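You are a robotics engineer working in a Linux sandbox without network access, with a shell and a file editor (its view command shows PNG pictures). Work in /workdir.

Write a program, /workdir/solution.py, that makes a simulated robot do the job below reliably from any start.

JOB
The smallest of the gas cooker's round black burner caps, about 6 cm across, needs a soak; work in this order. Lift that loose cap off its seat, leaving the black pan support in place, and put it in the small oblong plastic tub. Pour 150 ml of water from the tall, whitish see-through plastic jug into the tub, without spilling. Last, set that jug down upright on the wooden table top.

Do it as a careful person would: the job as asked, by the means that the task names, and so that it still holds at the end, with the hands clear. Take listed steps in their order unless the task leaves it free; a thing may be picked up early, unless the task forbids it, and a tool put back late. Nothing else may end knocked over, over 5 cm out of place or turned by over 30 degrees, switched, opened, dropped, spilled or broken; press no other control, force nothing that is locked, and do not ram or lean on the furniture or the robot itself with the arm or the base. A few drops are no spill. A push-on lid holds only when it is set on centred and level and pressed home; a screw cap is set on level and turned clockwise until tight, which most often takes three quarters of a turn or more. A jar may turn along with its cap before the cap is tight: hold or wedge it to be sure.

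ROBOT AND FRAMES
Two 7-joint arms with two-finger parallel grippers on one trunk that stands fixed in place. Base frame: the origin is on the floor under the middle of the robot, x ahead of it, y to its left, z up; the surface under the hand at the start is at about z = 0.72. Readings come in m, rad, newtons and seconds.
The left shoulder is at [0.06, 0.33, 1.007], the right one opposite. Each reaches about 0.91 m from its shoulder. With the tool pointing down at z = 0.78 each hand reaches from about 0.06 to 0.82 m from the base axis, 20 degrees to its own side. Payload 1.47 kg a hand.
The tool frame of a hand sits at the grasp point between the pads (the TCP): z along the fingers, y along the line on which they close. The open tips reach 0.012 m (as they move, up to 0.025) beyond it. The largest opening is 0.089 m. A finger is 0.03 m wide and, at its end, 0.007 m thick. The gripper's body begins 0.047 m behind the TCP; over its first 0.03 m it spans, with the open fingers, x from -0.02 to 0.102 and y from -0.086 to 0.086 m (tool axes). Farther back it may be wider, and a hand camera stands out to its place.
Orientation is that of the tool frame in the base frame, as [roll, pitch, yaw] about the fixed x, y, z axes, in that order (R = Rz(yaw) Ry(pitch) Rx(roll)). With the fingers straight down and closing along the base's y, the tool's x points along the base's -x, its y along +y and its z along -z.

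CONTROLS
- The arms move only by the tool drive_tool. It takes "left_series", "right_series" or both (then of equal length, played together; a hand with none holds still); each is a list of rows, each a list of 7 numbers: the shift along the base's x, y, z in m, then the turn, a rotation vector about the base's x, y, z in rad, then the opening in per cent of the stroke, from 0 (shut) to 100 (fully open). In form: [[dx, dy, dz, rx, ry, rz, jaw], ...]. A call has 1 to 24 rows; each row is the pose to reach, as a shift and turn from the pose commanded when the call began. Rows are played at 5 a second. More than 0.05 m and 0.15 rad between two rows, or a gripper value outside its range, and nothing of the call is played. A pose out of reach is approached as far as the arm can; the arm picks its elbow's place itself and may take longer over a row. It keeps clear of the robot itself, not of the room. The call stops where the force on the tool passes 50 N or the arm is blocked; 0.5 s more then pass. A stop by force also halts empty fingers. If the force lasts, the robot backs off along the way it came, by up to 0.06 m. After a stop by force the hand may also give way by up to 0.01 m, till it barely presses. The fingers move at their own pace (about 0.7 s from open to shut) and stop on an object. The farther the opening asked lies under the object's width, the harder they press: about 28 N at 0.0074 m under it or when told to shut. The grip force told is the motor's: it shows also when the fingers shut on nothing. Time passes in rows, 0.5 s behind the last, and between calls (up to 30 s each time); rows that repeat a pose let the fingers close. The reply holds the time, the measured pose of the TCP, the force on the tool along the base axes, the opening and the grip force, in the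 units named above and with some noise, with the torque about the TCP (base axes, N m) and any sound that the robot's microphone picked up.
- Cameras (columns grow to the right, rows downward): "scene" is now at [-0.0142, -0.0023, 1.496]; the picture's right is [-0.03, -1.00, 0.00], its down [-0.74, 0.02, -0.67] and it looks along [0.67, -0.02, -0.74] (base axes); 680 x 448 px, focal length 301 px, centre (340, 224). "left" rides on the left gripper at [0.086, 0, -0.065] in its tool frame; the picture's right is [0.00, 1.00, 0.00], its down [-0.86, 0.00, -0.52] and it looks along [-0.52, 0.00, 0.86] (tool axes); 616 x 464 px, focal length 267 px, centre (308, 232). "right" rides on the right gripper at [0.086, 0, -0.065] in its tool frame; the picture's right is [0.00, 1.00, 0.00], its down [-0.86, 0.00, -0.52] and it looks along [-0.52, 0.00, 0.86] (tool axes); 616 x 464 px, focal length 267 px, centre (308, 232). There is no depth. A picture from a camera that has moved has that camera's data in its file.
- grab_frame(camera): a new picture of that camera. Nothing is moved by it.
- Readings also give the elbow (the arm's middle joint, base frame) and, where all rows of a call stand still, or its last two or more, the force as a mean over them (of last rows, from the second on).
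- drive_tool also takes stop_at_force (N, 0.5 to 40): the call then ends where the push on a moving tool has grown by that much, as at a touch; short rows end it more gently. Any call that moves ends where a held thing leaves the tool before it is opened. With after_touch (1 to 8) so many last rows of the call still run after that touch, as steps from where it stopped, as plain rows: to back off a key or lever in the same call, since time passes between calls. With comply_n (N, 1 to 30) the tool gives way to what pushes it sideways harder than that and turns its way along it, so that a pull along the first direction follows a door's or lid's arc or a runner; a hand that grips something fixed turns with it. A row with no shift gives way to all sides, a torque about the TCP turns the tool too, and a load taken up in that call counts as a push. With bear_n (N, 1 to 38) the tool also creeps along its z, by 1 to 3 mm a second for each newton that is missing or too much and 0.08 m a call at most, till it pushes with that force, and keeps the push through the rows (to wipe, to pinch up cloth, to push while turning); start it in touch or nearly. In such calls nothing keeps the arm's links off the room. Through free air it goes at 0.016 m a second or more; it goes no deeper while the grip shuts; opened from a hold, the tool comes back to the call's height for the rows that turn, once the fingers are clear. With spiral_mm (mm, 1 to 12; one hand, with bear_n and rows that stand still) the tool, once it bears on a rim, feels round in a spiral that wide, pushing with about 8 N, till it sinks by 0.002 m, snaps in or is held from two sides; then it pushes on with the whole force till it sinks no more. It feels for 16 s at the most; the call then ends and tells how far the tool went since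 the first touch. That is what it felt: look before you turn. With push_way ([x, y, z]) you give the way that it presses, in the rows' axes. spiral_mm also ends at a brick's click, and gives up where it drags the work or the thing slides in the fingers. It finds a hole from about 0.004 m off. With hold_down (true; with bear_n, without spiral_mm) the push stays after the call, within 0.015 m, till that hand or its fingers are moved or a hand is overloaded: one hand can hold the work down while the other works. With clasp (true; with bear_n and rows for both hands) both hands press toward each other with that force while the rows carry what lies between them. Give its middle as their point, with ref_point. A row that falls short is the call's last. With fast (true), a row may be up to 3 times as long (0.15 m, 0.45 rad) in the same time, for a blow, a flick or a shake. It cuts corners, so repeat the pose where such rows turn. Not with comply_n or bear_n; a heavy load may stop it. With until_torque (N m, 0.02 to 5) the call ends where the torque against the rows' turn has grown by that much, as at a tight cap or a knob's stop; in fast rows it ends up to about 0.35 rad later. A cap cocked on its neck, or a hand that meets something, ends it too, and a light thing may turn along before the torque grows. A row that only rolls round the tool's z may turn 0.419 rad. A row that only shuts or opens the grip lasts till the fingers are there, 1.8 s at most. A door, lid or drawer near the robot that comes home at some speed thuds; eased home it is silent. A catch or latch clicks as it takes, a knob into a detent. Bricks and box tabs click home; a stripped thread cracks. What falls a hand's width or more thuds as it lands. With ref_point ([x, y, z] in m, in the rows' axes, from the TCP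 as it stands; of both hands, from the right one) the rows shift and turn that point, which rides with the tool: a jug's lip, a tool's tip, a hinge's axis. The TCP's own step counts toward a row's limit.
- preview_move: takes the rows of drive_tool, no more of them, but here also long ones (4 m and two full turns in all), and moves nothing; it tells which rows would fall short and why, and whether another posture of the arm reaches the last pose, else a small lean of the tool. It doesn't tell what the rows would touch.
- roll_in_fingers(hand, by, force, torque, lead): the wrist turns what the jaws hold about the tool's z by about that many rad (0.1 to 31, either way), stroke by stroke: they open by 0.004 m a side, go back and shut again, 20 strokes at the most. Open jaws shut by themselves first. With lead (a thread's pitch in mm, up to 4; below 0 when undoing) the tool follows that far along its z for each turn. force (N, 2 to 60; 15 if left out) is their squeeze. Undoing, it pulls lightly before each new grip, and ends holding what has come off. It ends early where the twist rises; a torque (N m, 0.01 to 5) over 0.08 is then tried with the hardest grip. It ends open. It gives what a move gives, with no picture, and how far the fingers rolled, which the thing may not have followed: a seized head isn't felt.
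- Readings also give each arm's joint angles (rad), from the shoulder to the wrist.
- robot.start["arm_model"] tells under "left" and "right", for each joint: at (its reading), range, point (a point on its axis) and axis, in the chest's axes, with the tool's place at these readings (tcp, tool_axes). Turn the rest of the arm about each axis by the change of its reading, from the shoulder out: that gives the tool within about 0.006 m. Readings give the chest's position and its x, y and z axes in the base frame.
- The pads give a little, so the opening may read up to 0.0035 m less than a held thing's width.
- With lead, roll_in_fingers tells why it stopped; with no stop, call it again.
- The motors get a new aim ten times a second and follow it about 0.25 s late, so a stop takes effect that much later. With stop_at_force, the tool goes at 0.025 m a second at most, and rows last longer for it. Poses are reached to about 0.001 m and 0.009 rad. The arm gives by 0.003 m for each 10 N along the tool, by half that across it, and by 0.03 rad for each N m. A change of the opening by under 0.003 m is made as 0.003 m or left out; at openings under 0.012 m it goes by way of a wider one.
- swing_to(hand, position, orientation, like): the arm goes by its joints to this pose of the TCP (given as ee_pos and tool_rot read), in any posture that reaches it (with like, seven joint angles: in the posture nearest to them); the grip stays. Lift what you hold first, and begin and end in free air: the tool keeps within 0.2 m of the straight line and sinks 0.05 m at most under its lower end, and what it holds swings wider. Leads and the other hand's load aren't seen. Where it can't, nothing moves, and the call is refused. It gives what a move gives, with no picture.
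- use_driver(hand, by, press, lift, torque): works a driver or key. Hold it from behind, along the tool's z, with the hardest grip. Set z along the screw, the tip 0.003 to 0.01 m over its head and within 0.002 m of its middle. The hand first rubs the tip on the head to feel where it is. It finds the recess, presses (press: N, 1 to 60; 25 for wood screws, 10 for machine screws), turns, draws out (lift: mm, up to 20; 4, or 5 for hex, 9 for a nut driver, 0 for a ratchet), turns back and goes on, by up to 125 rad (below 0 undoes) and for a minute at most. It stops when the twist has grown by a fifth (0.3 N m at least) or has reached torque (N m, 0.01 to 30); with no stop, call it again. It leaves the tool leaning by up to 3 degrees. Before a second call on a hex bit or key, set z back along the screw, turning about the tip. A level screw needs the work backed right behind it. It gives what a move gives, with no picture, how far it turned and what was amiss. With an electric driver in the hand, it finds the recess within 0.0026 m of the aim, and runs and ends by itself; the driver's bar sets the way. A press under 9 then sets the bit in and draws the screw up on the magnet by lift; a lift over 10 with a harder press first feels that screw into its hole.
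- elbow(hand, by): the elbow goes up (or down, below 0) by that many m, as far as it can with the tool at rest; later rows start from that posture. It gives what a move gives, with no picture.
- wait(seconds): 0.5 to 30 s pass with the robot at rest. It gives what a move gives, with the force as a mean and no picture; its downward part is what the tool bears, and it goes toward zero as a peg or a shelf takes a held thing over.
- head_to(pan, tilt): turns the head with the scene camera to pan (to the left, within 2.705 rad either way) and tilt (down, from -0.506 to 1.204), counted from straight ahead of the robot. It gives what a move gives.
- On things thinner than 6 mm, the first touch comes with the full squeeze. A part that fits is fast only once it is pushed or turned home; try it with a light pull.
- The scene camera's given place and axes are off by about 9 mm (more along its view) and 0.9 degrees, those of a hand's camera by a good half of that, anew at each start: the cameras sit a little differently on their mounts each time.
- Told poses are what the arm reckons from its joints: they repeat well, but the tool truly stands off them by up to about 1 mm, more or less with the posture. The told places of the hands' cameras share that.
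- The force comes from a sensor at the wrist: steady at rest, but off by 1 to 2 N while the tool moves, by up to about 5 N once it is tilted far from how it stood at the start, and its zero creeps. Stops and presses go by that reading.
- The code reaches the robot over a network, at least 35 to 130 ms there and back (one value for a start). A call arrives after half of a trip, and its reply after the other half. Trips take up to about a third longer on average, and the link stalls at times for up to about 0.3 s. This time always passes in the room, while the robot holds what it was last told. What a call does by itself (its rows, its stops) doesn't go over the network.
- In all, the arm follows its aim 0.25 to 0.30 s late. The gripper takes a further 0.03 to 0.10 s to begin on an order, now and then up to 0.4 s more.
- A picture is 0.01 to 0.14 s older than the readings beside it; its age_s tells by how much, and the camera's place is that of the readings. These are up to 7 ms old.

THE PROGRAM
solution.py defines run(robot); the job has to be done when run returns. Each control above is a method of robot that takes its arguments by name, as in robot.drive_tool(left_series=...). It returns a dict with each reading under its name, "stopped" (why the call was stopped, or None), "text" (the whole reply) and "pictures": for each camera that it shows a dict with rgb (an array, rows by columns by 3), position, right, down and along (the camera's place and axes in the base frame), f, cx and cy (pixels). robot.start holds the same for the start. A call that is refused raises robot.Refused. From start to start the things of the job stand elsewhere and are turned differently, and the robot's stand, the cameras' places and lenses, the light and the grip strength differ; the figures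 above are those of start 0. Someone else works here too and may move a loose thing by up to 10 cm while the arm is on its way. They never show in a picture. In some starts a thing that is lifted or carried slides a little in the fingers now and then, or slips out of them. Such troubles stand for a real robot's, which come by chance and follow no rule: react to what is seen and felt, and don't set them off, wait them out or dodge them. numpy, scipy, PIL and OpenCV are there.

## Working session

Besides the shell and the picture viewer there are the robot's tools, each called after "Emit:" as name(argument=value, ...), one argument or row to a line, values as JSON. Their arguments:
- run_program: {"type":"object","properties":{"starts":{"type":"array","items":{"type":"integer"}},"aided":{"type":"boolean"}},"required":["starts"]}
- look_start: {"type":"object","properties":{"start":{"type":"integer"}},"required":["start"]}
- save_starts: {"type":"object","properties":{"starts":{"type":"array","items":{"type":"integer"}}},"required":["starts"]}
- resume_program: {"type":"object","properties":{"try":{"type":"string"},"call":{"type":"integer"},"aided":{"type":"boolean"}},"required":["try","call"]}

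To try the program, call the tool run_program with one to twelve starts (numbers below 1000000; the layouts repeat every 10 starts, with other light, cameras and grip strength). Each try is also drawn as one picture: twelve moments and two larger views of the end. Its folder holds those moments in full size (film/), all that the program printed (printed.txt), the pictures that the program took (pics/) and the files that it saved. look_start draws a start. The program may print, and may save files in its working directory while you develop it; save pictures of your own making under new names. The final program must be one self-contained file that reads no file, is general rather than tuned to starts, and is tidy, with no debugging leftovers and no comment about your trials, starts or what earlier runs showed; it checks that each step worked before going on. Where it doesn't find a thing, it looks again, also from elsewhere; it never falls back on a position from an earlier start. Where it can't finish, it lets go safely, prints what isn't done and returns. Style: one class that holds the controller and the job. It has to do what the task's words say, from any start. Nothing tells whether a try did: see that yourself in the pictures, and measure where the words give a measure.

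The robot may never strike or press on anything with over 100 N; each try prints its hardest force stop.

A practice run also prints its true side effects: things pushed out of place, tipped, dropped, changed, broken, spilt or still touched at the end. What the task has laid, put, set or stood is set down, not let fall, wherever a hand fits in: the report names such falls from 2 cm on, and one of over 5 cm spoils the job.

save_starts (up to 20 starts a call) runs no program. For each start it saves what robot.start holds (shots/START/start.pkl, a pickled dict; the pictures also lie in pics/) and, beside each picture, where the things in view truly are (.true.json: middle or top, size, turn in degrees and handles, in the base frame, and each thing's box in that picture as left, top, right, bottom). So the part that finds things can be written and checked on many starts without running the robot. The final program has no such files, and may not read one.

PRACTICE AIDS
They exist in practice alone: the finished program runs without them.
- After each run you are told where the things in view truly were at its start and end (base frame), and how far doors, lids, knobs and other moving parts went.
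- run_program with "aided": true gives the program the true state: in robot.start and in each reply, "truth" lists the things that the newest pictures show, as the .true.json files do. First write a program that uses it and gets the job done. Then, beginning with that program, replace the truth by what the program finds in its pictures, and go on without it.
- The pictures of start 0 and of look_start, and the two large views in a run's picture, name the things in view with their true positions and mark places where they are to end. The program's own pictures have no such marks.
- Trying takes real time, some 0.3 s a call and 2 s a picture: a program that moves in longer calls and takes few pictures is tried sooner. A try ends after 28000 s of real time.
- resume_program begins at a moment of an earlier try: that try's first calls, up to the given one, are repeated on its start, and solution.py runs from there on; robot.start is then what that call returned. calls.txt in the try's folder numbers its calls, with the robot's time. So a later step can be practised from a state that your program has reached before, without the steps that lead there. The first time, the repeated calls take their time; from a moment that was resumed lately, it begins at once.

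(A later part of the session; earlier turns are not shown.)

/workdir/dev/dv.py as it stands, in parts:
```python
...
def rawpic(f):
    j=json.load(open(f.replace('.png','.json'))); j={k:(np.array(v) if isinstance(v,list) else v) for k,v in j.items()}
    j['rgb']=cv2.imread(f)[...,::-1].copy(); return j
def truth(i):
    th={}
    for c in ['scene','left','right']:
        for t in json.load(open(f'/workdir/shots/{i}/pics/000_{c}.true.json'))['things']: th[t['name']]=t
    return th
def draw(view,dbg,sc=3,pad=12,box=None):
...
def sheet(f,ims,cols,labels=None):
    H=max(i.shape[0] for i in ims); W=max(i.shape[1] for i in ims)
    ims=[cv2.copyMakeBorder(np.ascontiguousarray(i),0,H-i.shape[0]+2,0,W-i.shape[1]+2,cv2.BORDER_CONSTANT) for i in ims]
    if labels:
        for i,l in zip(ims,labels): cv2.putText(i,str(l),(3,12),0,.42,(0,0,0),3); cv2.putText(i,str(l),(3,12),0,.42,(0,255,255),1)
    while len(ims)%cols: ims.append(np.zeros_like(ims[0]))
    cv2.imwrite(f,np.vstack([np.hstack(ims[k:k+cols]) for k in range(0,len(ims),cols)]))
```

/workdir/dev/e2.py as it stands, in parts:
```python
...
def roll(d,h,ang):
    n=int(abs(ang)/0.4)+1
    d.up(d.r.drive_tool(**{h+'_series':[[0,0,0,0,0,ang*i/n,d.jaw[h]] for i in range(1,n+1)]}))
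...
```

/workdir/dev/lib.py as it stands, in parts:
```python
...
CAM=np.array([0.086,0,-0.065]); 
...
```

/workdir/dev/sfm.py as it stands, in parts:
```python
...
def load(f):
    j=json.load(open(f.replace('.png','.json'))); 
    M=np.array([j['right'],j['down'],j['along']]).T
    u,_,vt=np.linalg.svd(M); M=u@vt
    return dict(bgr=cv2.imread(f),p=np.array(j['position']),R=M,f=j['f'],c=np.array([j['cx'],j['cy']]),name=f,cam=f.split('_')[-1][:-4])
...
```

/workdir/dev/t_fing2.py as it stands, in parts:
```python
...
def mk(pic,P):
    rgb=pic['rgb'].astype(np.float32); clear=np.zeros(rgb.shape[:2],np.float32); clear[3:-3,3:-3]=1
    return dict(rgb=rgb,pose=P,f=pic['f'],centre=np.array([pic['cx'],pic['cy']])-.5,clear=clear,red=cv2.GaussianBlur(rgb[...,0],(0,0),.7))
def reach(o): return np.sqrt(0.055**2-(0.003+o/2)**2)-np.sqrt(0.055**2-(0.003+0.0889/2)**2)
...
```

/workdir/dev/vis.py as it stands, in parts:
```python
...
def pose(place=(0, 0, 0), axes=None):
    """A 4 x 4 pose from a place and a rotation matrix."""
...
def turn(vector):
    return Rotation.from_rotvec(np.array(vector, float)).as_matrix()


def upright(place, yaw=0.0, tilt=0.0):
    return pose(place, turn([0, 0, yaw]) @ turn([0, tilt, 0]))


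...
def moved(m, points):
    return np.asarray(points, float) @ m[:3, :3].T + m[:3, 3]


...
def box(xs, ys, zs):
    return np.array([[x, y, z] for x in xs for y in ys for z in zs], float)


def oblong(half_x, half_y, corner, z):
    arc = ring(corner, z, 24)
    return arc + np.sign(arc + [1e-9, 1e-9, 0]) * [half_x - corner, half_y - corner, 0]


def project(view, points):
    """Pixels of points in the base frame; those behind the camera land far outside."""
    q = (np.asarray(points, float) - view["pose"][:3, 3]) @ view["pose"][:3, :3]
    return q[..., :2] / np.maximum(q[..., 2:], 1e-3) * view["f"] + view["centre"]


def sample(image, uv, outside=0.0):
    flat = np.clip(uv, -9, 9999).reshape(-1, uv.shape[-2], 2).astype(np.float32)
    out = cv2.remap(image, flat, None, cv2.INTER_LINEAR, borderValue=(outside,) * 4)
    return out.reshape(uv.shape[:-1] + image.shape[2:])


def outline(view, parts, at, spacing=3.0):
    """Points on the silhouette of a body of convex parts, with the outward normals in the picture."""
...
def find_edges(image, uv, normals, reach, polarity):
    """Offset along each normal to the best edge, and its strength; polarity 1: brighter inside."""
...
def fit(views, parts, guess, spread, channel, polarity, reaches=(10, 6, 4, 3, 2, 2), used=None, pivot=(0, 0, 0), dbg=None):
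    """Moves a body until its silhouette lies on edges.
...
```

View /workdir/dev/c.png

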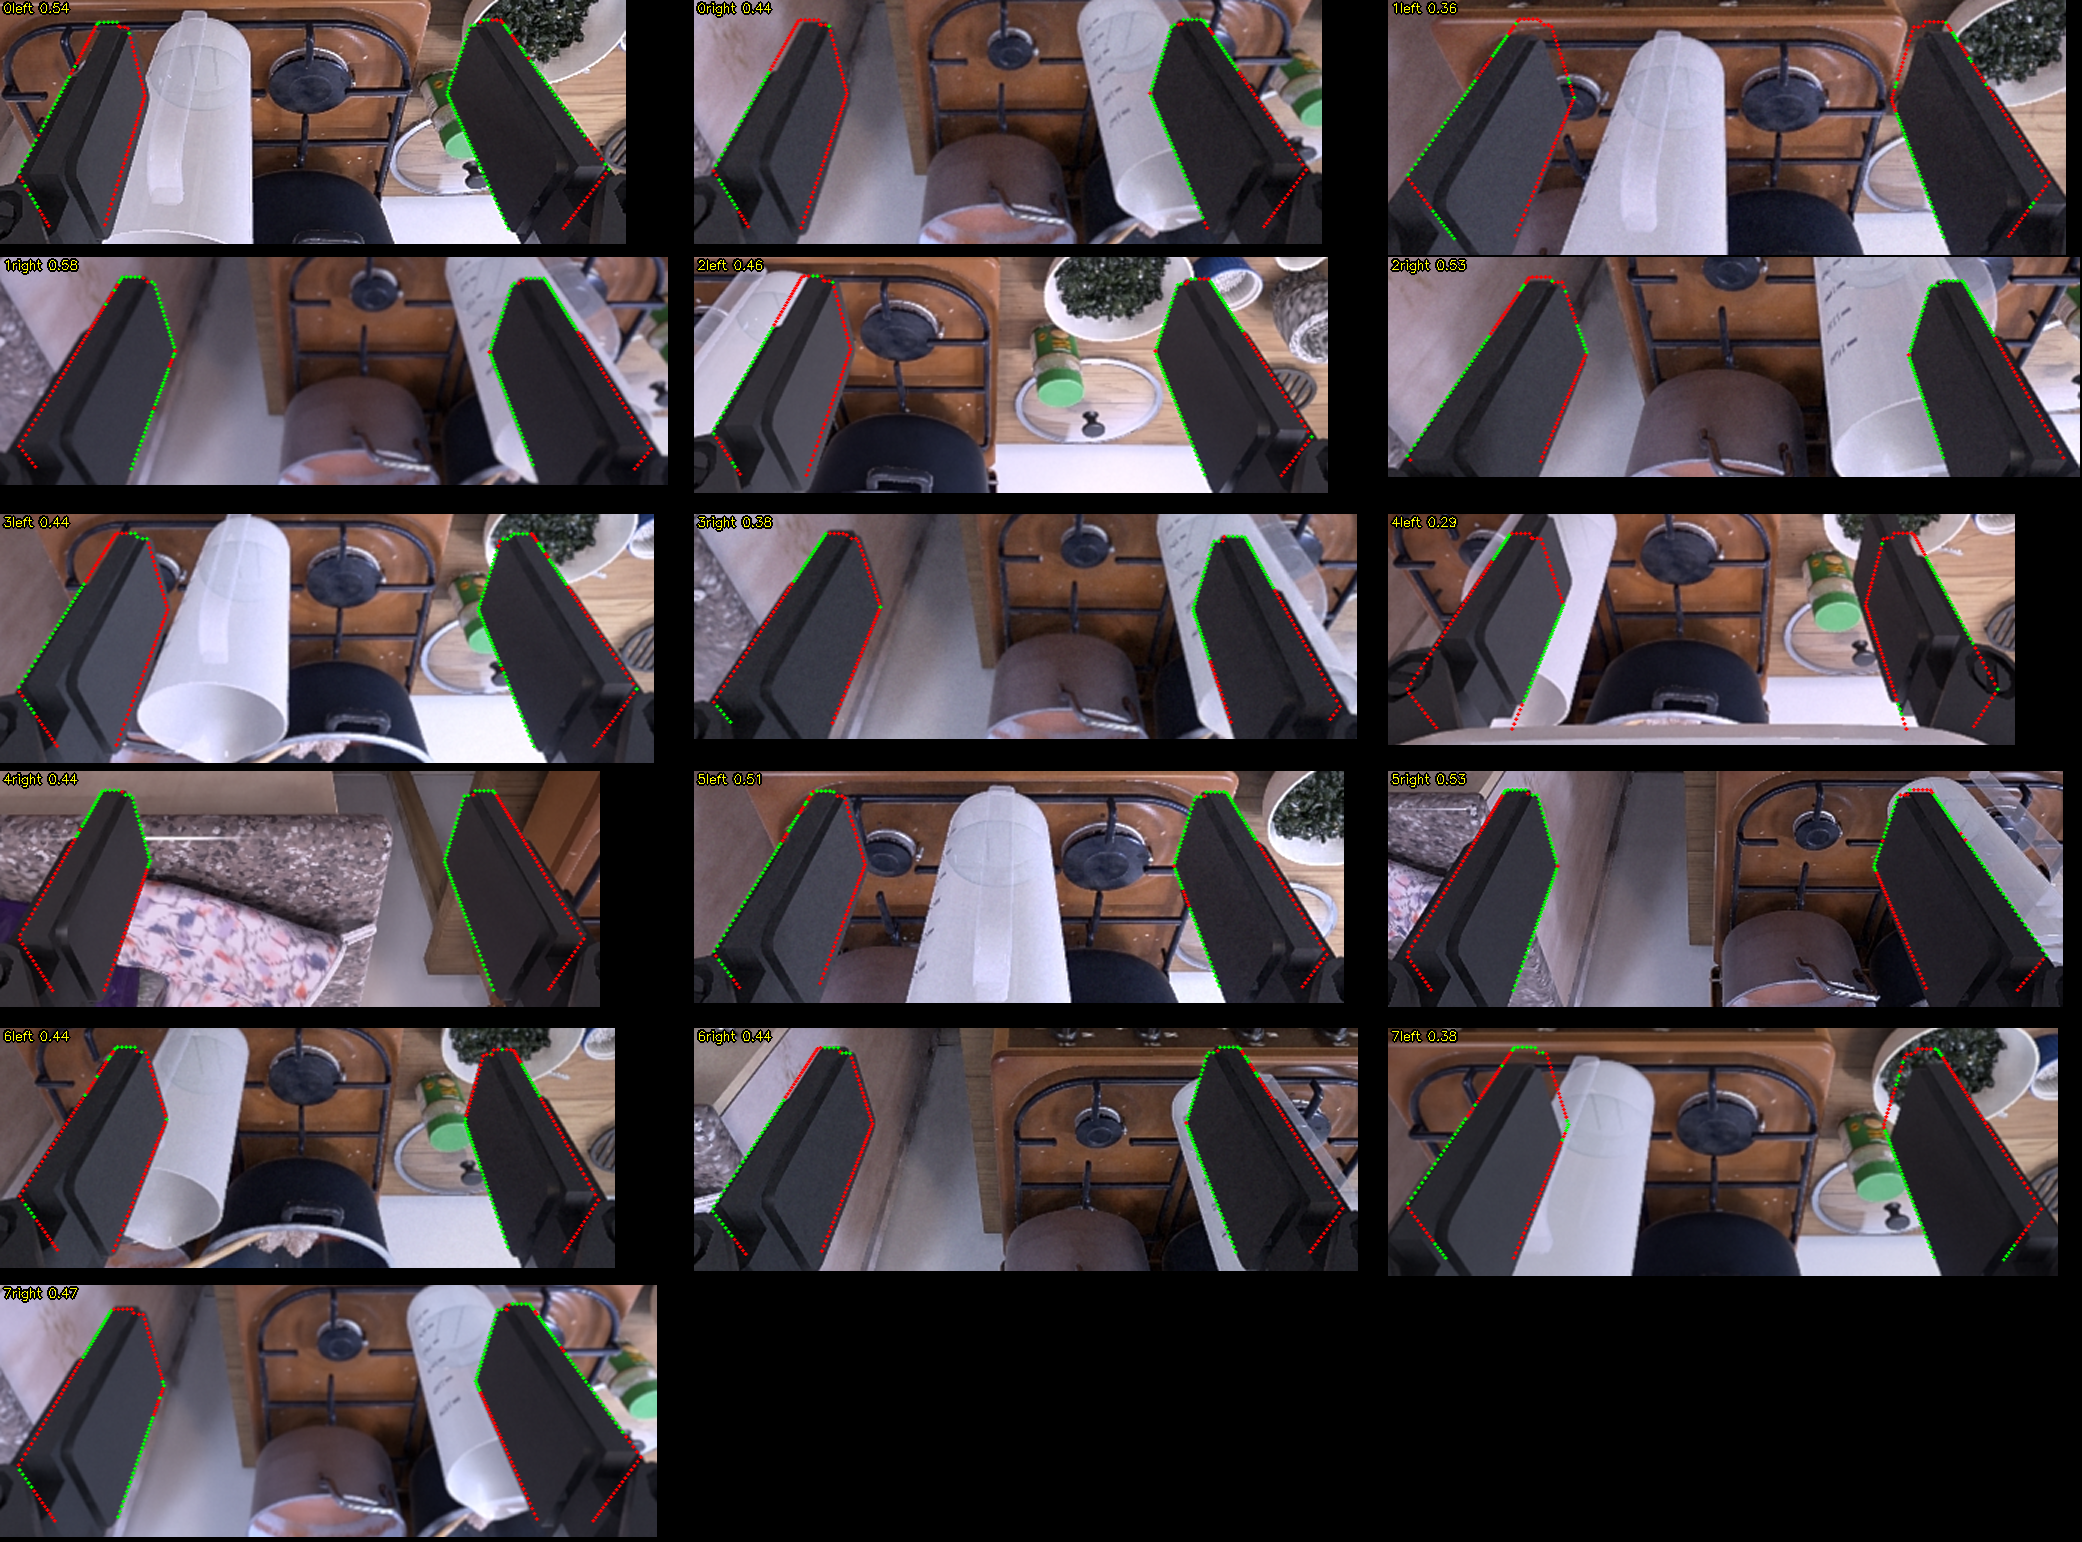

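```bash
cd /workdir && cat >> dev/vis.py <<'EOF'


def grid(reach_x, reach_y, reach_z, step):
    return box(*(np.arange(-round(r / step), round(r / step) + 1) * step for r in (reach_x, reach_y, reach_z)))


def contrast(view, parts, at, shifts, channel, polarity, gap, cap=40.0, used=None):
    """For each shift of the body: how well its outline parts light from dark, from -1 to 1."""
    p, n, owner = outline(view, parts, at, spacing=2.0 * gap)
    if used is not None:
        p, n = p[np.isin(owner, used)], n[np.isin(owner, used)]
    uv = project(view, moved(at, p) + shifts[:, None])
    step = sample(view[channel], uv - gap * n) - sample(view[channel], uv + gap * n)
    return (np.clip(step * polarity / cap, -1, 1) * sample(view["clear"], uv)).mean(1)
EOF
cat > dev/t_fing3.py <<'EOF'
from t_fing2 import *
import time
names='padx padz0 padz1 platex platez pady platey pad0 ribx riby ribz ribback'.split()
M0=np.array([.0135,.0105,-.026,.0157,.0100,.002,.0062,.0,.0157,.0072,-.007,.0072])
def parts(o,m):
    dz=reach(o); out=[]
    for s in(-1,1):
        out.append(box([-m[0],m[0]],[s*(o/2+m[7]),s*(o/2+m[5])],[m[2]+dz,m[1]+dz]))
        out.append(np.vstack([box([-m[3],m[3]],[s*(o/2+m[5]),s*(o/2+m[6])],[-.028+dz,m[4]+dz])]))
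        out.append(np.vstack([box([-m[8],m[8]],[s*(o/2+m[5]),s*(o/2+m[9])],[m[10]+dz]),box([-m[8],m[8]],[s*(o/2+m[5]),s*(o/2+m[11])],[-.028+dz])]))
    return out
def sd(v,ps,uv):
    best=np.full(len(uv),1e9)
    for p in ps:
        q=project(v,p); h=q[cv2.convexHull(q.astype(np.float32),returnPoints=False)[:,0]]
        e=np.roll(h,-1,0)-h; e/=np.linalg.norm(e,axis=1,keepdims=True)+1e-9; d=uv[:,None]-h
        best=np.minimum(best,(e[:,1]*d[...,0]-e[:,0]*d[...,1]).max(1))
    return best
def withe(v,e): return dict(v,pose=v['pose0']@pose(e[:3],turn(e[3:])))
if __name__=='__main__':
  V=[]
  for i in range(20):
    s=pickle.load(open(f'shots/{i}/start.pkl','rb'))
    for h in('left','right'):
        pic=s['pictures'][h];T=pose(s[h+'_ee_pos'],Rotation.from_euler('xyz',s[h+'_tool_rot']).as_matrix())
        M=np.linalg.inv(T)@pose(pic['position'],np.c_[pic['right'],pic['down'],pic['along']])
        v=mk(pic,M); v['o']=o=s[h+'_opening']; v['pose0']=M; v['name']=f'{i}{h}'
        t=time.time(); g=grid(.012,.012,.012,.001); sc=contrast(v,parts(o,M0),np.eye(4),g,'red',-1,3)
        P,q,vis=fit([v],parts(o,M0),pose(g[sc.argmax()]),[.002]*3+[.007]*3,'red',-1,reaches=(6,5,3,2,2),pivot=[0,0,0])
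        E=np.linalg.inv(M)@np.linalg.inv(P)@M; v['e']=np.r_[E[:3,3],Rotation.from_matrix(E[:3,:3]).as_rotvec()]; V.append(v)
  m=M0.copy(); S=np.array([.0035]*3+[.006]*3)
  for it in range(4):
    for v in V:
        w=withe(v,v['e']); p,n,own=outline(w,parts(v['o'],m),np.eye(4),2); k=p[:,2]>-.0225; p,n=p[k],n[k]
        uv=project(w,p); off,st=find_edges(v['red'],uv,n,3 if it<2 else 2,-1); k=(st>8)&(uv[:,1]<450)&(uv[:,1]>5); v['pts']=(uv+off[:,None]*n)[k]
    from scipy.sparse import lil_matrix
    nm=len(m)
    def res(x):
        mm=M0+x[:nm]*.002; r=[]
        for k,v in enumerate(V):
            e=x[nm+6*k:nm+6*k+6]; d=sd(withe(v,e*S),parts(v['o'],mm),v['pts'])/.6; r+= [np.sign(d)*np.sqrt(np.log1p(d*d)),e]
        return np.concatenate(r+[x[:nm]*np.where(np.arange(nm)==7,100,1)])
    x=np.r_[(m-M0)/.002,np.concatenate([v['e']/S for v in V])]
    n=len(res(x)); sp=lil_matrix((n,len(x))); sp[:,:nm]=1; a=0
    for k,v in enumerate(V): b=a+len(v['pts'])+6; sp[a:b,nm+6*k:nm+6*k+6]=1; a=b
    r0=res(x)
    for gn in range(8):
        r0=res(x); J=np.zeros((n,len(x)))
        for j in range(nm): y=x.copy(); y[j]+=1e-3; J[:,j]=(res(y)-r0)/1e-3
        for j in range(6):
            y=x.copy(); y[nm+j::6]+=1e-3; d=(res(y)-r0)/1e-3; a=0
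            for k,v in enumerate(V): b=a+len(v['pts'])+6; J[a:b,nm+6*k+j]=d[a:b]; a=b
        dx=-np.linalg.solve(J.T@J,J.T@r0)
        for al in(1,.5,.25,.1):
            if (res(x+al*dx)**2).sum()<(r0**2).sum(): x=x+al*dx; break
    m=M0+x[:nm]*.002
    for k,v in enumerate(V): v['e']=x[nm+6*k:nm+6*k+6]*S
    print(dict(zip(names,(m*1000).round(2))),'rms',np.sqrt((res(x)**2).mean()))
  C=np.sqrt(np.diag(np.linalg.inv(J.T@J)))
  E=np.array([v['e'] for v in V])*1000; print('mean',E.mean(0),'sd',E.std(0),'post',(C[nm:].reshape(-1,6)*S*1000).mean(0)); print(E[:4]); print(list(m.round(5)))
  ims=[];labs=[]
  for v in V[:12]:
    w=withe(v,v['e']); dbg={}; P,q,vis=fit([w],parts(v['o'],m),np.eye(4),[1e-6]*6,'red',-1,reaches=(2,),dbg=dbg); ims.append(draw(w,dbg,sc=1.5)); labs.append(v['name']+' %.2f'%q)
  sheet('dev/c.png',ims,3,labs)
EOF
time python3 dev/t_fing3.py
```

```text
{'padx': np.float64(13.89), 'padz0': np.float64(11.86), 'padz1': np.float64(-26.0), 'platex': np.float64(16.08), 'platez': np.float64(10.7), 'pady': np.float64(0.78), 'platey': np.float64(6.81), 'pad0': np.float64(-0.0), 'ribx': np.float64(8.21), 'riby': np.float64(13.55), 'ribz': np.float64(1.42), 'ribback': np.float64(13.76)} rms 0.4380449208600159
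{'padx': np.float64(13.58), 'padz0': np.float64(11.44), 'padz1': np.float64(-26.0), 'platex': np.float64(15.91), 'platez': np.float64(10.76), 'pady': np.float64(0.84), 'platey': np.float64(7.18), 'pad0': np.float64(-0.0), 'ribx': np.float64(7.64), 'riby': np.float64(14.22), 'ribz': np.float64(1.78), 'ribback': np.float64(14.42)} rms 0.4179469355129132
{'padx': np.float64(13.52), 'padz0': np.float64(11.59), 'padz1': np.float64(-26.0), 'platex': np.float64(15.94), 'platez': np.float64(10.9), 'pady': np.float64(0.86), 'platey': np.float64(7.17), 'pad0': np.float64(-0.01), 'ribx': np.float64(7.67), 'riby': np.float64(14.22), 'ribz': np.float64(1.9), 'ribback': np.float64(14.41)} rms 0.3832408129548483
{'padx': np.float64(13.55), 'padz0': np.float64(11.47), 'padz1': np.float64(-26.0), 'platex': np.float64(15.96), 'platez': np.float64(10.76), 'pady': np.float64(0.87), 'platey': np.float64(7.15), 'pad0': np.float64(-0.0), 'ribx': np.float64(7.65), 'riby': np.float64(14.22), 'ribz': np.float64(1.79), 'ribback': np.float64(14.42)} rms 0.3816633715057411
mean [ 0.4615  0.54   -0.9414  0.9942 -0.7291  0.2522] sd [3.3577 2.7379 5.9763 4.1488 5.9644 5.5652] post [0.2919 0.2827 0.2914 2.3953 2.0861 1.0099]
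[[-8.4255  1.0079 -3.0486 -2.56    5.2547 13.1521]
 [-5.5158  1.3469 -3.605   0.3639 -5.0438  8.9902]
 [ 1.0934  2.4291  7.5995 -3.7261  1.3248  5.6144]
 [-0.5832 -2.2482  2.7703 -1.2782 -5.8669 -2.2287]]
[np.float64(0.01355), np.float64(0.01147), np.float64(-0.026), np.float64(0.01596), np.float64(0.01076), np.float64(0.00087), np.float64(0.00715), np.float64(-0.0), np.float64(0.00765), np.float64(0.01422), np.float64(0.00179), np.float64(0.01442)]
real	0m22.878s
user	0m25.171s
sys	0m2.234s
```

View /workdir/dev/c.png

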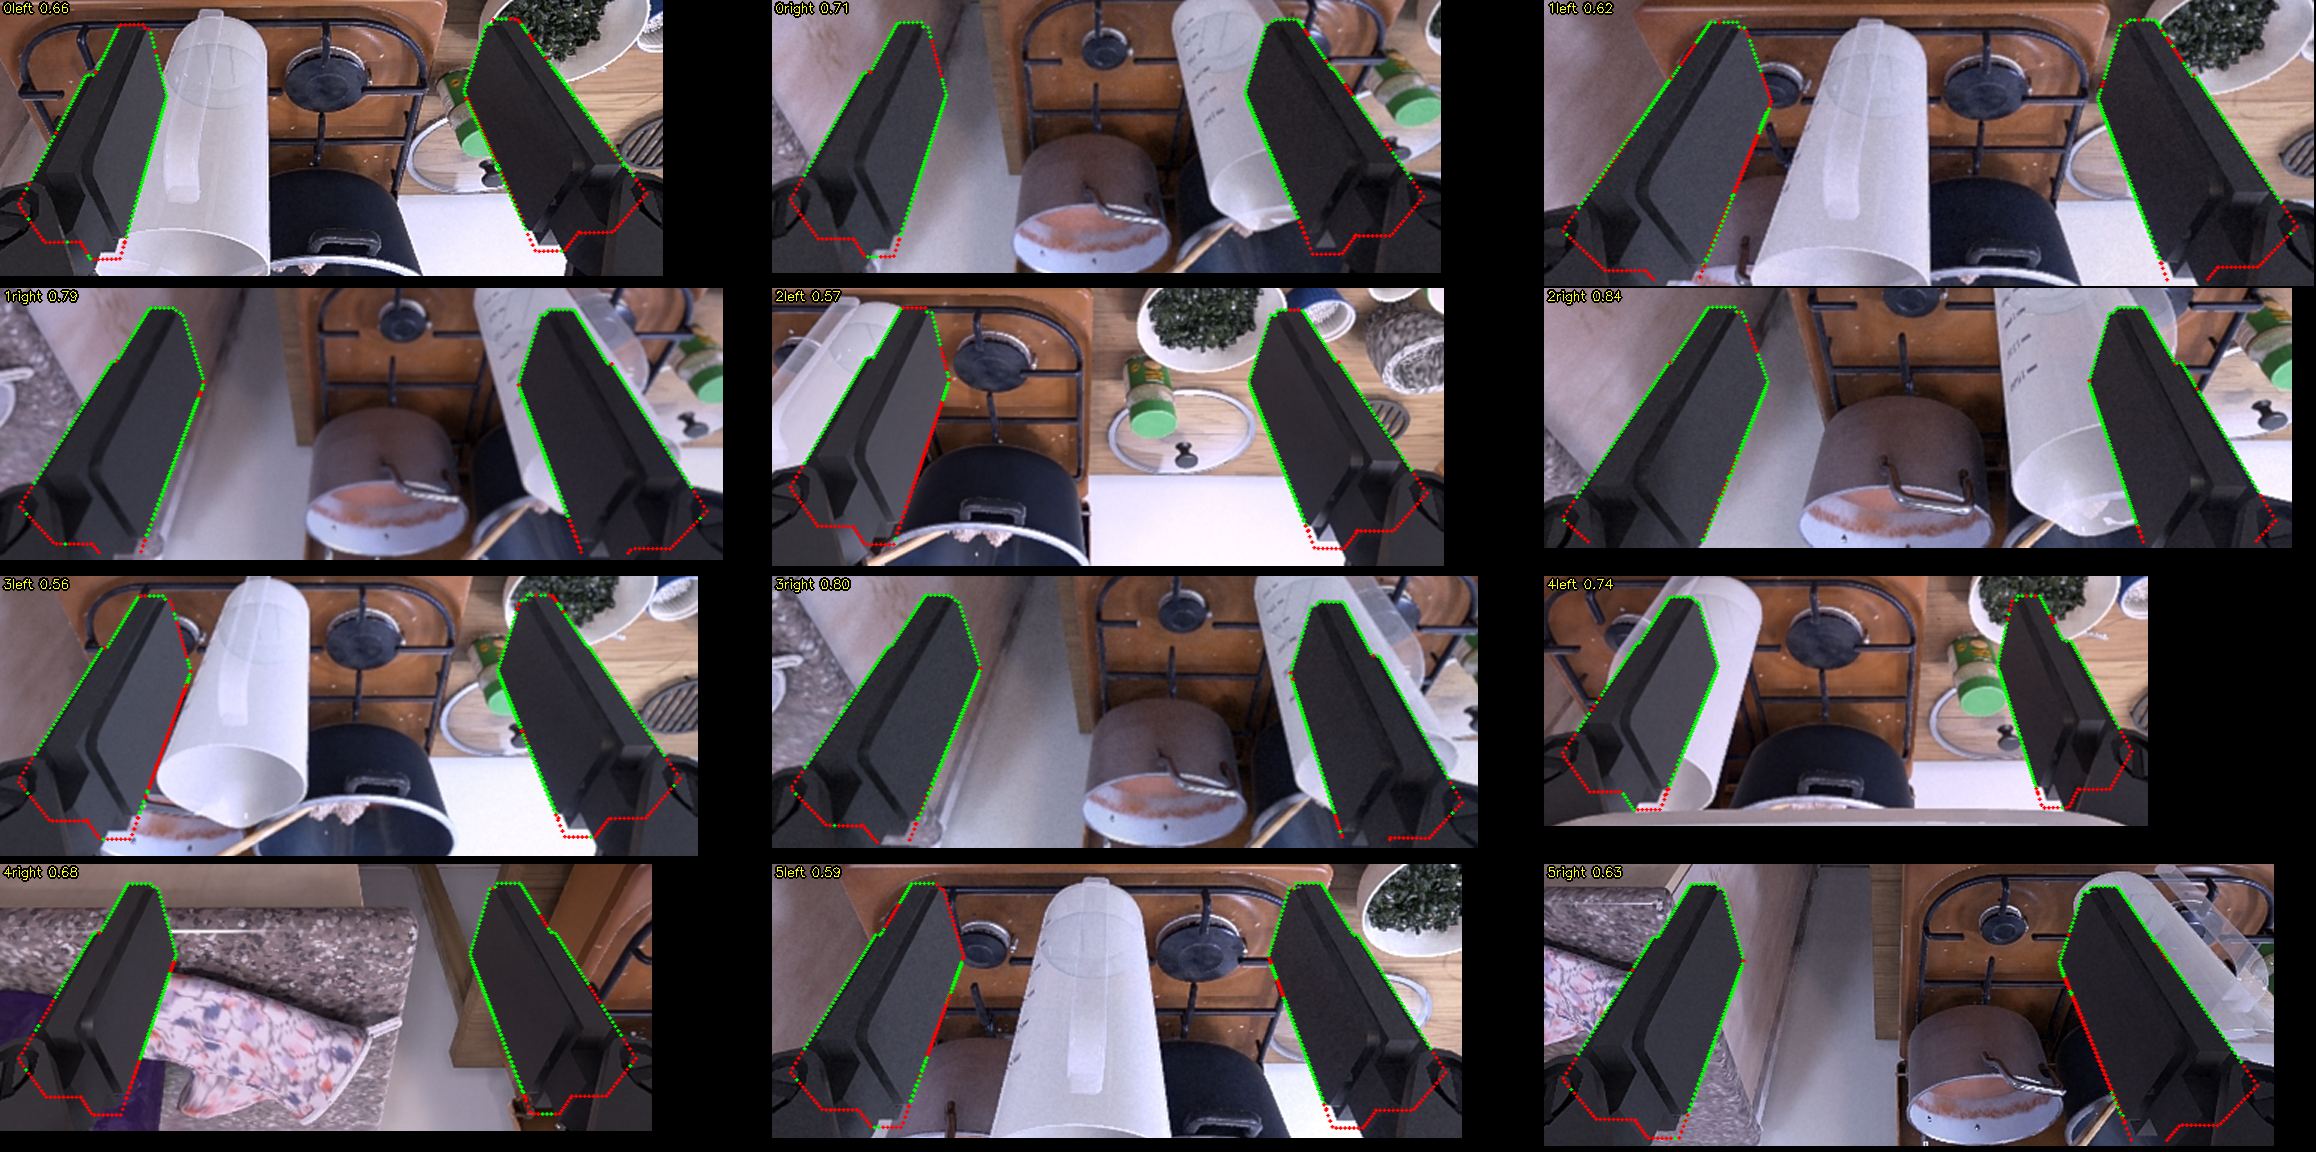

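```bash
cd /workdir && python3 - <<'EOF'
import sys; sys.path.insert(0,'dev')
from dv import *
for i in range(20):
    t=truth(i); s=pickle.load(open(f'shots/{i}/start.pkl','rb'))
    g=lambda n:(t[n]['centre'][:2],t[n]['yaw']) if n in t else None
    print(i,g('small burner cap'),g('plastic jug'),g('clear plastic tub'),s['left_ee_pos'],s['right_ee_pos'],s['pictures']['scene']['position'])
print(s.keys())
EOF
cat runs/003_start0/calls.txt | head -90; cat dev/jugfit.py dev/feas.py
```

```text
0 ([0.701, -0.112], 180.0) ([0.62, 0.027], -4.0) ([0.382, 0.004], 163.0) [0.376, 0.11, 1.0973] [0.363, -0.1455, 1.1621] [-0.0142 -0.0023  1.496 ]
1 ([0.701, -0.062], 180.0) ([0.62, 0.077], -4.0) ([0.285, 0.04], -142.0) [0.3638, 0.1457, 1.096] [0.372, -0.1231, 1.152] [-0.0282 -0.0156  1.4808]
2 ([0.701, -0.012], 180.0) ([0.62, 0.127], -4.0) ([0.447, 0.44], -34.0) [0.3395, 0.381, 1.129] [0.4624, 0.0186, 1.1016] [-0.0256  0.0325  1.4894]
3 ([0.701, -0.062], 180.0) ([0.62, 0.077], -4.0) ([0.366, 0.089], -56.0) [0.3555, 0.1647, 1.1476] [0.3756, -0.1108, 1.1418] [-0.0241 -0.0099  1.484 ]
4 ([0.701, -0.062], 180.0) ([0.62, 0.077], -4.0) ([0.468, 0.169], 161.0) [0.3779, 0.2668, 1.1403] [0.3989, -0.5433, 1.0667] [-0.0147 -0.0106  1.4961]
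5 ([0.701, -0.062], 180.0) ([0.62, 0.077], -4.0) ([0.273, -0.133], -26.0) [0.3788, 0.0995, 1.0778] [0.3217, -0.2235, 1.1713] [-0.0181 -0.0149  1.4922]
6 ([0.751, -0.062], 180.0) ([0.67, 0.077], -4.0) ([0.494, 0.083], 45.0) [0.4035, 0.2263, 1.1686] [0.3595, -0.1553, 1.1136] [-0.0147 -0.0223  1.4995]
7 ([0.701, -0.112], 180.0) ([0.62, 0.027], -4.0) ([0.477, 0.024], -122.0) [0.3576, 0.1609, 1.1007] [0.3603, -0.152, 1.1696] [-0.0227  0.      1.4851]
8 ([0.701, -0.062], 180.0) ([0.62, 0.077], -4.0) ([0.378, -0.048], 116.0) [0.4346, 0.1573, 1.073] [0.3361, -0.2003, 1.1163] [-0.0219 -0.0066  1.4863]
9 ([0.701, -0.112], 180.0) ([0.62, 0.027], -4.0) ([0.493, 0.039], 177.0) [0.3719, 0.1238, 1.0947] [0.355, -0.165, 1.1075] [-0.0146  0.0109  1.4965]
10 ([0.701, -0.112], 180.0) ([0.62, 0.027], -4.0) ([0.382, 0.004], 163.0) [0.3693, 0.1302, 1.1214] [0.3571, -0.1612, 1.1323] [-0.0193 -0.0208  1.4924]
11 ([0.701, -0.062], 180.0) ([0.62, 0.077], -4.0) ([0.285, 0.04], -142.0) [0.4042, 0.2268, 1.0749] [0.3702, -0.1254, 1.0997] [-0.0201 -0.0094  1.4886]
12 ([0.701, -0.012], 180.0) ([0.62, 0.127], -4.0) ([0.447, 0.44], -34.0) [0.3616, 0.5287, 1.1571] [0.3441, -0.4045, 1.1686] [-0.0229  0.0072  1.4852]
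13 ([0.701, -0.062], 180.0) ([0.62, 0.077], -4.0) ([0.366, 0.089], -56.0) [0.3501, 0.1766, 1.1732] [0.3658, -0.1385, 1.1492] [-0.0259  0.023   1.4851]
14 ([0.701, -0.062], 180.0) ([0.62, 0.077], -4.0) ([0.468, 0.169], 161.0) [0.3926, 0.2452, 1.1112] [0.3797, -0.096, 1.1714] [-0.0173  0.0112  1.4927]
15 ([0.701, -0.062], 180.0) ([0.62, 0.077], -4.0) ([0.273, -0.133], -26.0) [0.3871, 0.059, 1.1177] [0.3283, -0.2135, 1.1469] [-0.0221  0.0001  1.4857]
16 ([0.751, -0.062], 180.0) ([0.67, 0.077], -4.0) ([0.494, 0.083], 45.0) [0.3419, 0.1909, 1.1655] [0.3706, -0.1257, 1.1257] [-0.0209  0.0116  1.4881]
17 ([0.701, -0.112], 180.0) ([0.62, 0.027], -4.0) ([0.477, 0.024], -122.0) [0.3625, 0.1486, 1.1649] [0.3565, -0.1621, 1.1029] [-0.014   0.0042  1.4964]
18 ([0.701, -0.062], 180.0) ([0.62, 0.077], -4.0) ([0.378, -0.048], 116.0) [0.3774, 0.1051, 1.1469] [0.3417, -0.1911, 1.1431] [-0.0138 -0.0032  1.4966]
19 ([0.701, -0.112], 180.0) ([0.62, 0.027], -4.0) ([0.493, 0.039], 177.0) [0.4217, 0.1909, 1.0681] [0.3703, -0.1295, 1.1489] [-0.0126 -0.0212  1.5027]
dict_keys(['stopped', 'text', 'clock', 'left_ee_pos', 'left_tool_rot', 'left_contact_force', 'left_torque', 'left_opening', 'left_finger_force', 'left_joint angles', 'left_elbow', 'right_ee_pos', 'right_tool_rot', 'right_contact_force', 'right_torque', 'right_opening', 'right_finger_force', 'right_joint angles', 'right_elbow', 'chest position', 'chest axes', 'head pan, tilt', 'pictures', 'arm_model'])
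1 2.0 s drive_tool
2 3.2 s drive_tool
3 3.2 s grab_frame
4 5.0 s drive_tool
5 5.1 s grab_frame
6 6.9 s drive_tool
7 6.9 s grab_frame
8 9.5 s drive_tool
9 9.6 s grab_frame
10 11.1 s drive_tool
11 11.1 s grab_frame
12 12.2 s drive_tool
13 12.3 s grab_frame
14 12.3 s grab_frame
15 14.4 s drive_tool
16 15.2 s drive_tool
17 15.2 s grab_frame
18 17.7 s drive_tool
19 19.2 s drive_tool
20 21.4 s drive_tool
21 25.6 s drive_tool
22 26.6 s drive_tool
23 27.5 s drive_tool
24 29.8 s drive_tool
25 29.9 s grab_frame
26 31.6 s drive_tool
27 33.1 s wait
28 34.9 s drive_tool
29 36.5 s wait
30 36.5 s grab_frame
31 37.7 s drive_tool
32 39.2 s drive_tool
33 39.3 s grab_frame
34 40.9 s drive_tool
35 40.9 s grab_frame
36 42.1 s drive_tool
37 44.5 s drive_tool
38 44.5 s grab_frame
39 45.5 s drive_tool
40 46.9 s drive_tool
41 47.0 s grab_frame
42 49.3 s drive_tool
43 53.5 s drive_tool
44 53.5 s grab_frame
45 55.0 s drive_tool
46 55.1 s grab_frame
47 59.1 s swing_to
48 62.7 s drive_tool
49 62.7 s grab_frame
50 62.8 s grab_frame
51 64.9 s wait
52 66.0 s drive_tool
53 66.1 s grab_frame
54 67.9 s drive_tool
55 70.0 s wait
56 72.0 s wait
57 74.1 s wait
58 74.1 s grab_frame
59 74.2 s grab_frame
60 74.2 s grab_frame
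61 77.8 s wait
62 81.4 s wait
63 84.9 s wait
64 88.5 s wait
65 92.0 s wait
66 95.6 s wait
67 99.1 s wait
68 102.7 s wait
69 106.2 s wait
70 109.8 s wait
71 109.9 s grab_frame
import sys; sys.path.insert(0,'dev')
from sfm import *
cal=json.load(open('dev/cal_002_start0.json'))
V={n:load(f'runs/002_start0/pics/{n}.png') for n in ['020_right','029_right','031_right','037_left','040_left','042_left','023_right','025_right','043_scene']}
V={n:fix(v,np.array(cal[v['cam']])) for n,v in V.items()}
def c3(x,y,x0,y0): return np.array([(x+.5)/3-.5+x0,(y+.5)/3-.5+y0])
def m(x,y): return np.array([((x%770)+.5)/1.25-.5,((y%580)+.5)/1.25-.5])
print('spout',tri([V['040_left'],V['029_right'],V['042_left'],V['020_right']],[c3(47,253,180,60),c3(1608-874,258,180,60),m(1018,802),m(668,400)]))
print('handle end',tri([V['040_left'],V['029_right'],V['042_left'],V['020_right'],V['037_left']],[c3(780,590,180,60),c3(938-874,600,180,60),m(1285,882),m(634,34),m(1294,350)]))
print('cap',tri([V['020_right'],V['023_right'],V['025_right']],[m(408,231),m(1226,258),m(442,955)]))
yaw=np.radians(-4); ax=np.array([np.cos(yaw),np.sin(yaw),0]); n=np.array([-ax[1],ax[0],0]); O=np.array([0.62,0.027,0.831])
def onplane(v,uv,off=0):
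    d=ray(v,uv); t=((O+n*off-v['p'])@n)/(d@n); P=v['p']+t*d-O; return np.round([P@ax,P[2]],4)
for nm,pts in dict(outer=[(543,152),(600,133),(650,120),(700,128),(735,160),(750,210),(775,400),(804,585)],inner=[(550,198),(600,182),(645,173),(675,182),(692,215),(720,400),(750,585)],wallL=[(47,253),(80,295),(120,335),(160,410),(210,525),(280,690),(345,840),(380,890)],wallR=[(527,80),(550,210),(600,470),(655,770)]).items():
    print(nm,[list(onplane(V['040_left'],c3(x,y,180,60))) for x,y in pts])
for nm,pts in dict(outer=[(1152,192),(1100,177),(1040,165),(990,177),(955,215),(940,300),(920,590)],inner=[(1145,232),(1090,215),(1045,207),(1005,222),(985,270),(978,350),(960,585)]).items():
    print(nm,[list(onplane(V['029_right'],c3(x-874,y,180,60))) for x,y in pts])
marks={1500:((1238,369),(425,221)),1250:((1214,461),(414,262)),1000:((1194,544),(405,300)),750:((1176,616),(397,335)),500:((1160,684),(388,369)),250:((1144,744),(381,400))}
for k,(a,b) in marks.items(): print(k,tri([V['029_right'],V['031_right']],[c3(a[0]-874,a[1],180,60),m(*b)]))
import sys; sys.path.insert(0,'dev')
from kin import *
from lib import frame
np.set_printoptions(precision=2,suppress=True,linewidth=200)
st=pickle.load(open('shots/0/start.pkl','rb')); a=Arm(st,'left')
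LIP=np.array([0.081,0,0.212])
def track(q,poses):
    worst=0; m=9
    p0,M0,_,_=a.fk(q); R0=Rot.from_matrix(M0)
    for p,R in poses:
        w=(R*R0.inv()).as_rotvec(); n=int(max(np.linalg.norm(p-p0)/0.04,np.linalg.norm(w)/0.12))+1
        for i in range(1,n+1):
            q,e=a.ik(p0+(p-p0)*i/n,(Rot.from_rotvec(w*i/n)*R0).as_matrix(),q,30); worst=max(worst,e); m=min(m,np.min(np.minimum(q-a.lim[:,0],a.lim[:,1]-q)[:6]))
        p0,R0=p,R
    return q,worst,m
for name,g,Rg in [('B0',[-.103,.008,.145],frame([0,-1,0],[0,0,1])),('B35',[-.103,.008,.145],frame([0,-.82,-.57],[0,0,1])),('A20',[-.11,0,.15],frame([.94,0,-.34],[0,0,1]))]:
    g=np.array(g); RJ=Rot.from_euler('z',-4,degrees=True); O=np.array([.635,.026,.831])
    q0,e,m=track(np.array(st['left_joint angles']),[(O+RJ.apply(g)-0.1*(RJ*Rg).apply([0,0,1]),RJ*Rg),(O+RJ.apply(g),RJ*Rg)])
    print(name,'grasp',q0,e,m)
    for tub in [(0.382,0.004),(0.273,-0.133),(0.447,0.44),(0.285,0.04)]:
        for hd in (-90,-60,-30,0,30,60,90):
            ps=[]
            for t in (0,25,50,78):
                R=Rot.from_euler('ZY',[hd,t],degrees=True); lip=np.array([*tub,0.80+0.2*np.cos(np.radians(t))**2]); lip[:2]-=0.02*R.apply([0,1,0])[[1,0]]*[1,-1]
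                ps.append((lip+R.apply(g-LIP),R*Rg))
            q1,e1,m1=track(q0,ps[:1]); q,e,m=track(q1,ps[1:]); P=a.fk(q)[2]
            print('  ',tub,hd,'OK ' if max(e,e1)<.002 else 'bad',round(min(m,m1),2),q1,q,'wrist0',a.fk(q1)[2][4],'wrist',P[4],'elb',P[3])
```

```bash
cd /workdir && cat > dev/bun.py <<'EOF'
from dv import *; from vis import *
from scipy.optimize import least_squares
CAL={'left':np.array([-8.7,1.1,-2.7,-2.6,6.5,13.7])/1e3,'right':np.array([-5.5,1.1,-3.4,0.9,-3,9.2])/1e3,'scene':np.array([1.7,.6,9.6,10,-1.6,9.1])/1e3}
a=np.arcsin(.5164); CAM=pose([.0864,0,-.0637],np.c_[[0,1,0],[-np.cos(a),0,-np.sin(a)],[-np.sin(a),0,np.cos(a)]])
def reach(o): return np.sqrt(0.055**2-(0.003+o/2)**2)-np.sqrt(0.055**2-(0.003+0.0889/2)**2)
def hand_blocks(o):
    dz=reach(o); out=[box([-.02,.0355],[-.09,.09],[-.06,-.047])]
    for s in(-1,1):
        out.append(box([-.018,.018],[s*(o/2-.002),s*(o/2+.012)],[-.035+dz,.014+dz]))
        out.append(np.vstack([box([-.019,.019],[s*(o/2-.002),s*(o/2+.024)],[-.022+dz]),box([-.019,.019],[s*(o/4),s*.075],[-.055])]))
    return out
def load(f,o=.0889,cal=CAL):
    pic=rawpic(f); cam=f.split('_')[-1][:-4]; e=cal[cam]; E=pose(e[:3],turn(e[3:]))
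    R=Rotation.from_matrix(np.c_[pic['right'],pic['down'],pic['along']]).as_matrix()
    rgb=pic['rgb'].astype(np.float32); clear=np.zeros(rgb.shape[:2],np.float32); clear[3:-3,3:-3]=1
    s=cv2.GaussianBlur(rgb,(0,0),.7)
    v=dict(rgb=rgb,pose=pose(pic['position'],R)@E,f=pic['f'],centre=np.array([pic['cx'],pic['cy']])-.5,clear=clear,red=s[...,0].copy(),blue=s[...,2].copy(),name=f.split('/')[1][:3]+'/'+f.split('/')[-1][:-4],cam=cam)
    if cam!='scene':
        w=dict(v,pose=CAM@E)
        for b in hand_blocks(o): cv2.fillConvexPoly(clear,cv2.convexHull(np.clip(project(w,b),-2000,2000).astype(np.int32)),0)
    return v
def sd(v,ps,uv):
    best=np.full(len(uv),1e9)
    for p in ps:
        q=project(v,p); h=q[cv2.convexHull(q.astype(np.float32),returnPoints=False)[:,0]]
        e=np.roll(h,-1,0)-h; e/=np.linalg.norm(e,axis=1,keepdims=True)+1e-9; d=uv[:,None]-h
        best=np.minimum(best,(e[:,1]*d[...,0]-e[:,0]*d[...,1]).max(1))
    return best
def bundle(V,model,m0,prior,ch,pol,reaches=(6,4,3,2,2),minst=6,camprior=1.0,out='dev/c.png',cols=4,size=480):
    """model(m)->parts in base frame"""
    cams=sorted({v['cam'] for v in V}); nm=len(m0); prior=np.asarray(prior,float)
    SC={c:(np.array([.0005]*3+[.003]*3) if c!='scene' else np.array([.004]*3+[.006]*3))*camprior for c in cams}
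    def vw(v,x): e=x[nm+6*cams.index(v['cam']):][:6]*SC[v['cam']]; return dict(v,pose=v['pose']@pose(e[:3],turn(e[3:])))
    x=np.zeros(nm+6*len(cams))
    for r in reaches:
        ps=model(m0+x[:nm]*prior)
        for v in V:
            w=vw(v,x); p,n,own=outline(w,ps,np.eye(4),2); uv=project(w,p); k=sample(v['clear'],uv[None])[0]>.99; uv,n=uv[k],n[k]
            off,st=find_edges(v[ch],uv,n,r,pol); v['pts']=(uv+off[:,None]*n)[st>minst]
        def res(x):
            ps=model(m0+x[:nm]*prior); d=np.concatenate([sd(vw(v,x),ps,v['pts']) for v in V])/(.25*r)
            return np.r_[np.sign(d)*np.sqrt(np.log1p(d*d)),x]
        R=least_squares(res,x,diff_step=None,x_scale=1,max_nfev=12,jac=lambda x:np.stack([(res(x+1e-2*e)-res(x-1e-2*e))/2e-2 for e in np.eye(len(x))],1)); x=R.x
    sdv=np.sqrt(np.diag(np.linalg.inv(R.jac.T@R.jac))); m=m0+x[:nm]*prior
    print('m',m*1000,'\nsd',sdv[:nm]*prior*1000)
    for k,c in enumerate(cams): print(c,x[nm+6*k:][:6]*SC[c]*1000)
    ims=[];labs=[]
    for v in V:
        w=vw(v,x); dbg={}; P,q,vis=fit([w],model(m),np.eye(4),[1e-7]*6,ch,pol,reaches=(2,),dbg=dbg)
        if dbg: ims.append(draw(w,dbg,box=size)); labs.append(v['name']+' %.2f'%q)
    sheet(out,ims,cols,labs)
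    return m
EOF
cat > dev/t_tub.py <<'EOF'
from bun import *
R='runs/003_start0/pics/'; Q='runs/002_start0/pics/'
V=[load(R+'003_right.png'),load(R+'006_right.png'),load(R+'008_right.png'),load(R+'048_right.png',.0756),load(R+'052_left.png'),load(R+'016_scene.png'),load(R+'000_left.png'),load(R+'000_right.png'),load(Q+'018_right.png'),load(Q+'037_left.png'),load(Q+'040_left.png'),load(Q+'029_right.png')]
def model(m):
    at=upright([m[0],m[1],0],m[2])
    return [moved(at,np.vstack([oblong(m[3],m[4],m[5],m[6]),oblong(m[3],m[4],m[5],m[6]-.002),oblong(m[7],m[8],m[9],.721)]))]
m=bundle(V,model,np.array([.382,.004,np.radians(163),.056,.083,.02,.762,.044,.07,.015]),[.003,.003,.02,.003,.003,.006,.002,.005,.005,.005],'blue',1)
ims=[]
for v in V[3:5]+[load(R+'019_right.png',0),load(R+'039_right.png',.0634),load(R+'063_left.png',.0155),load(R+'058_left.png',.034)]:
    ims.append((v['rgb']*(0.6+.4*v['clear'][...,None])+(1-v['clear'][...,None])*[60,0,0]).clip(0,255).astype(np.uint8)[...,::-1])
sheet('dev/c2.png',ims,3)
EOF
time python3 dev/t_tub.py
```

```text
m [ 381.2045    6.4205 2833.8164   60.6194   87.9396   23.5978  761.9782   45.159    70.9872   16.6436] 
sd [0.0611 0.08   0.5144 0.0401 0.0657 0.1344 0.1315 0.1661 0.209  1.146 ]
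left [ 0.789  -0.4111  0.9875  0.5095  0.4747 -2.652 ]
right [-1.2059  1.629   0.1423  4.9368  4.9861  0.6891]
scene [-0.4833 -1.4518 -6.0455  0.1916 -0.3307  1.7052]
real	0m5.407s
user	0m8.929s
sys	0m0.272s
```

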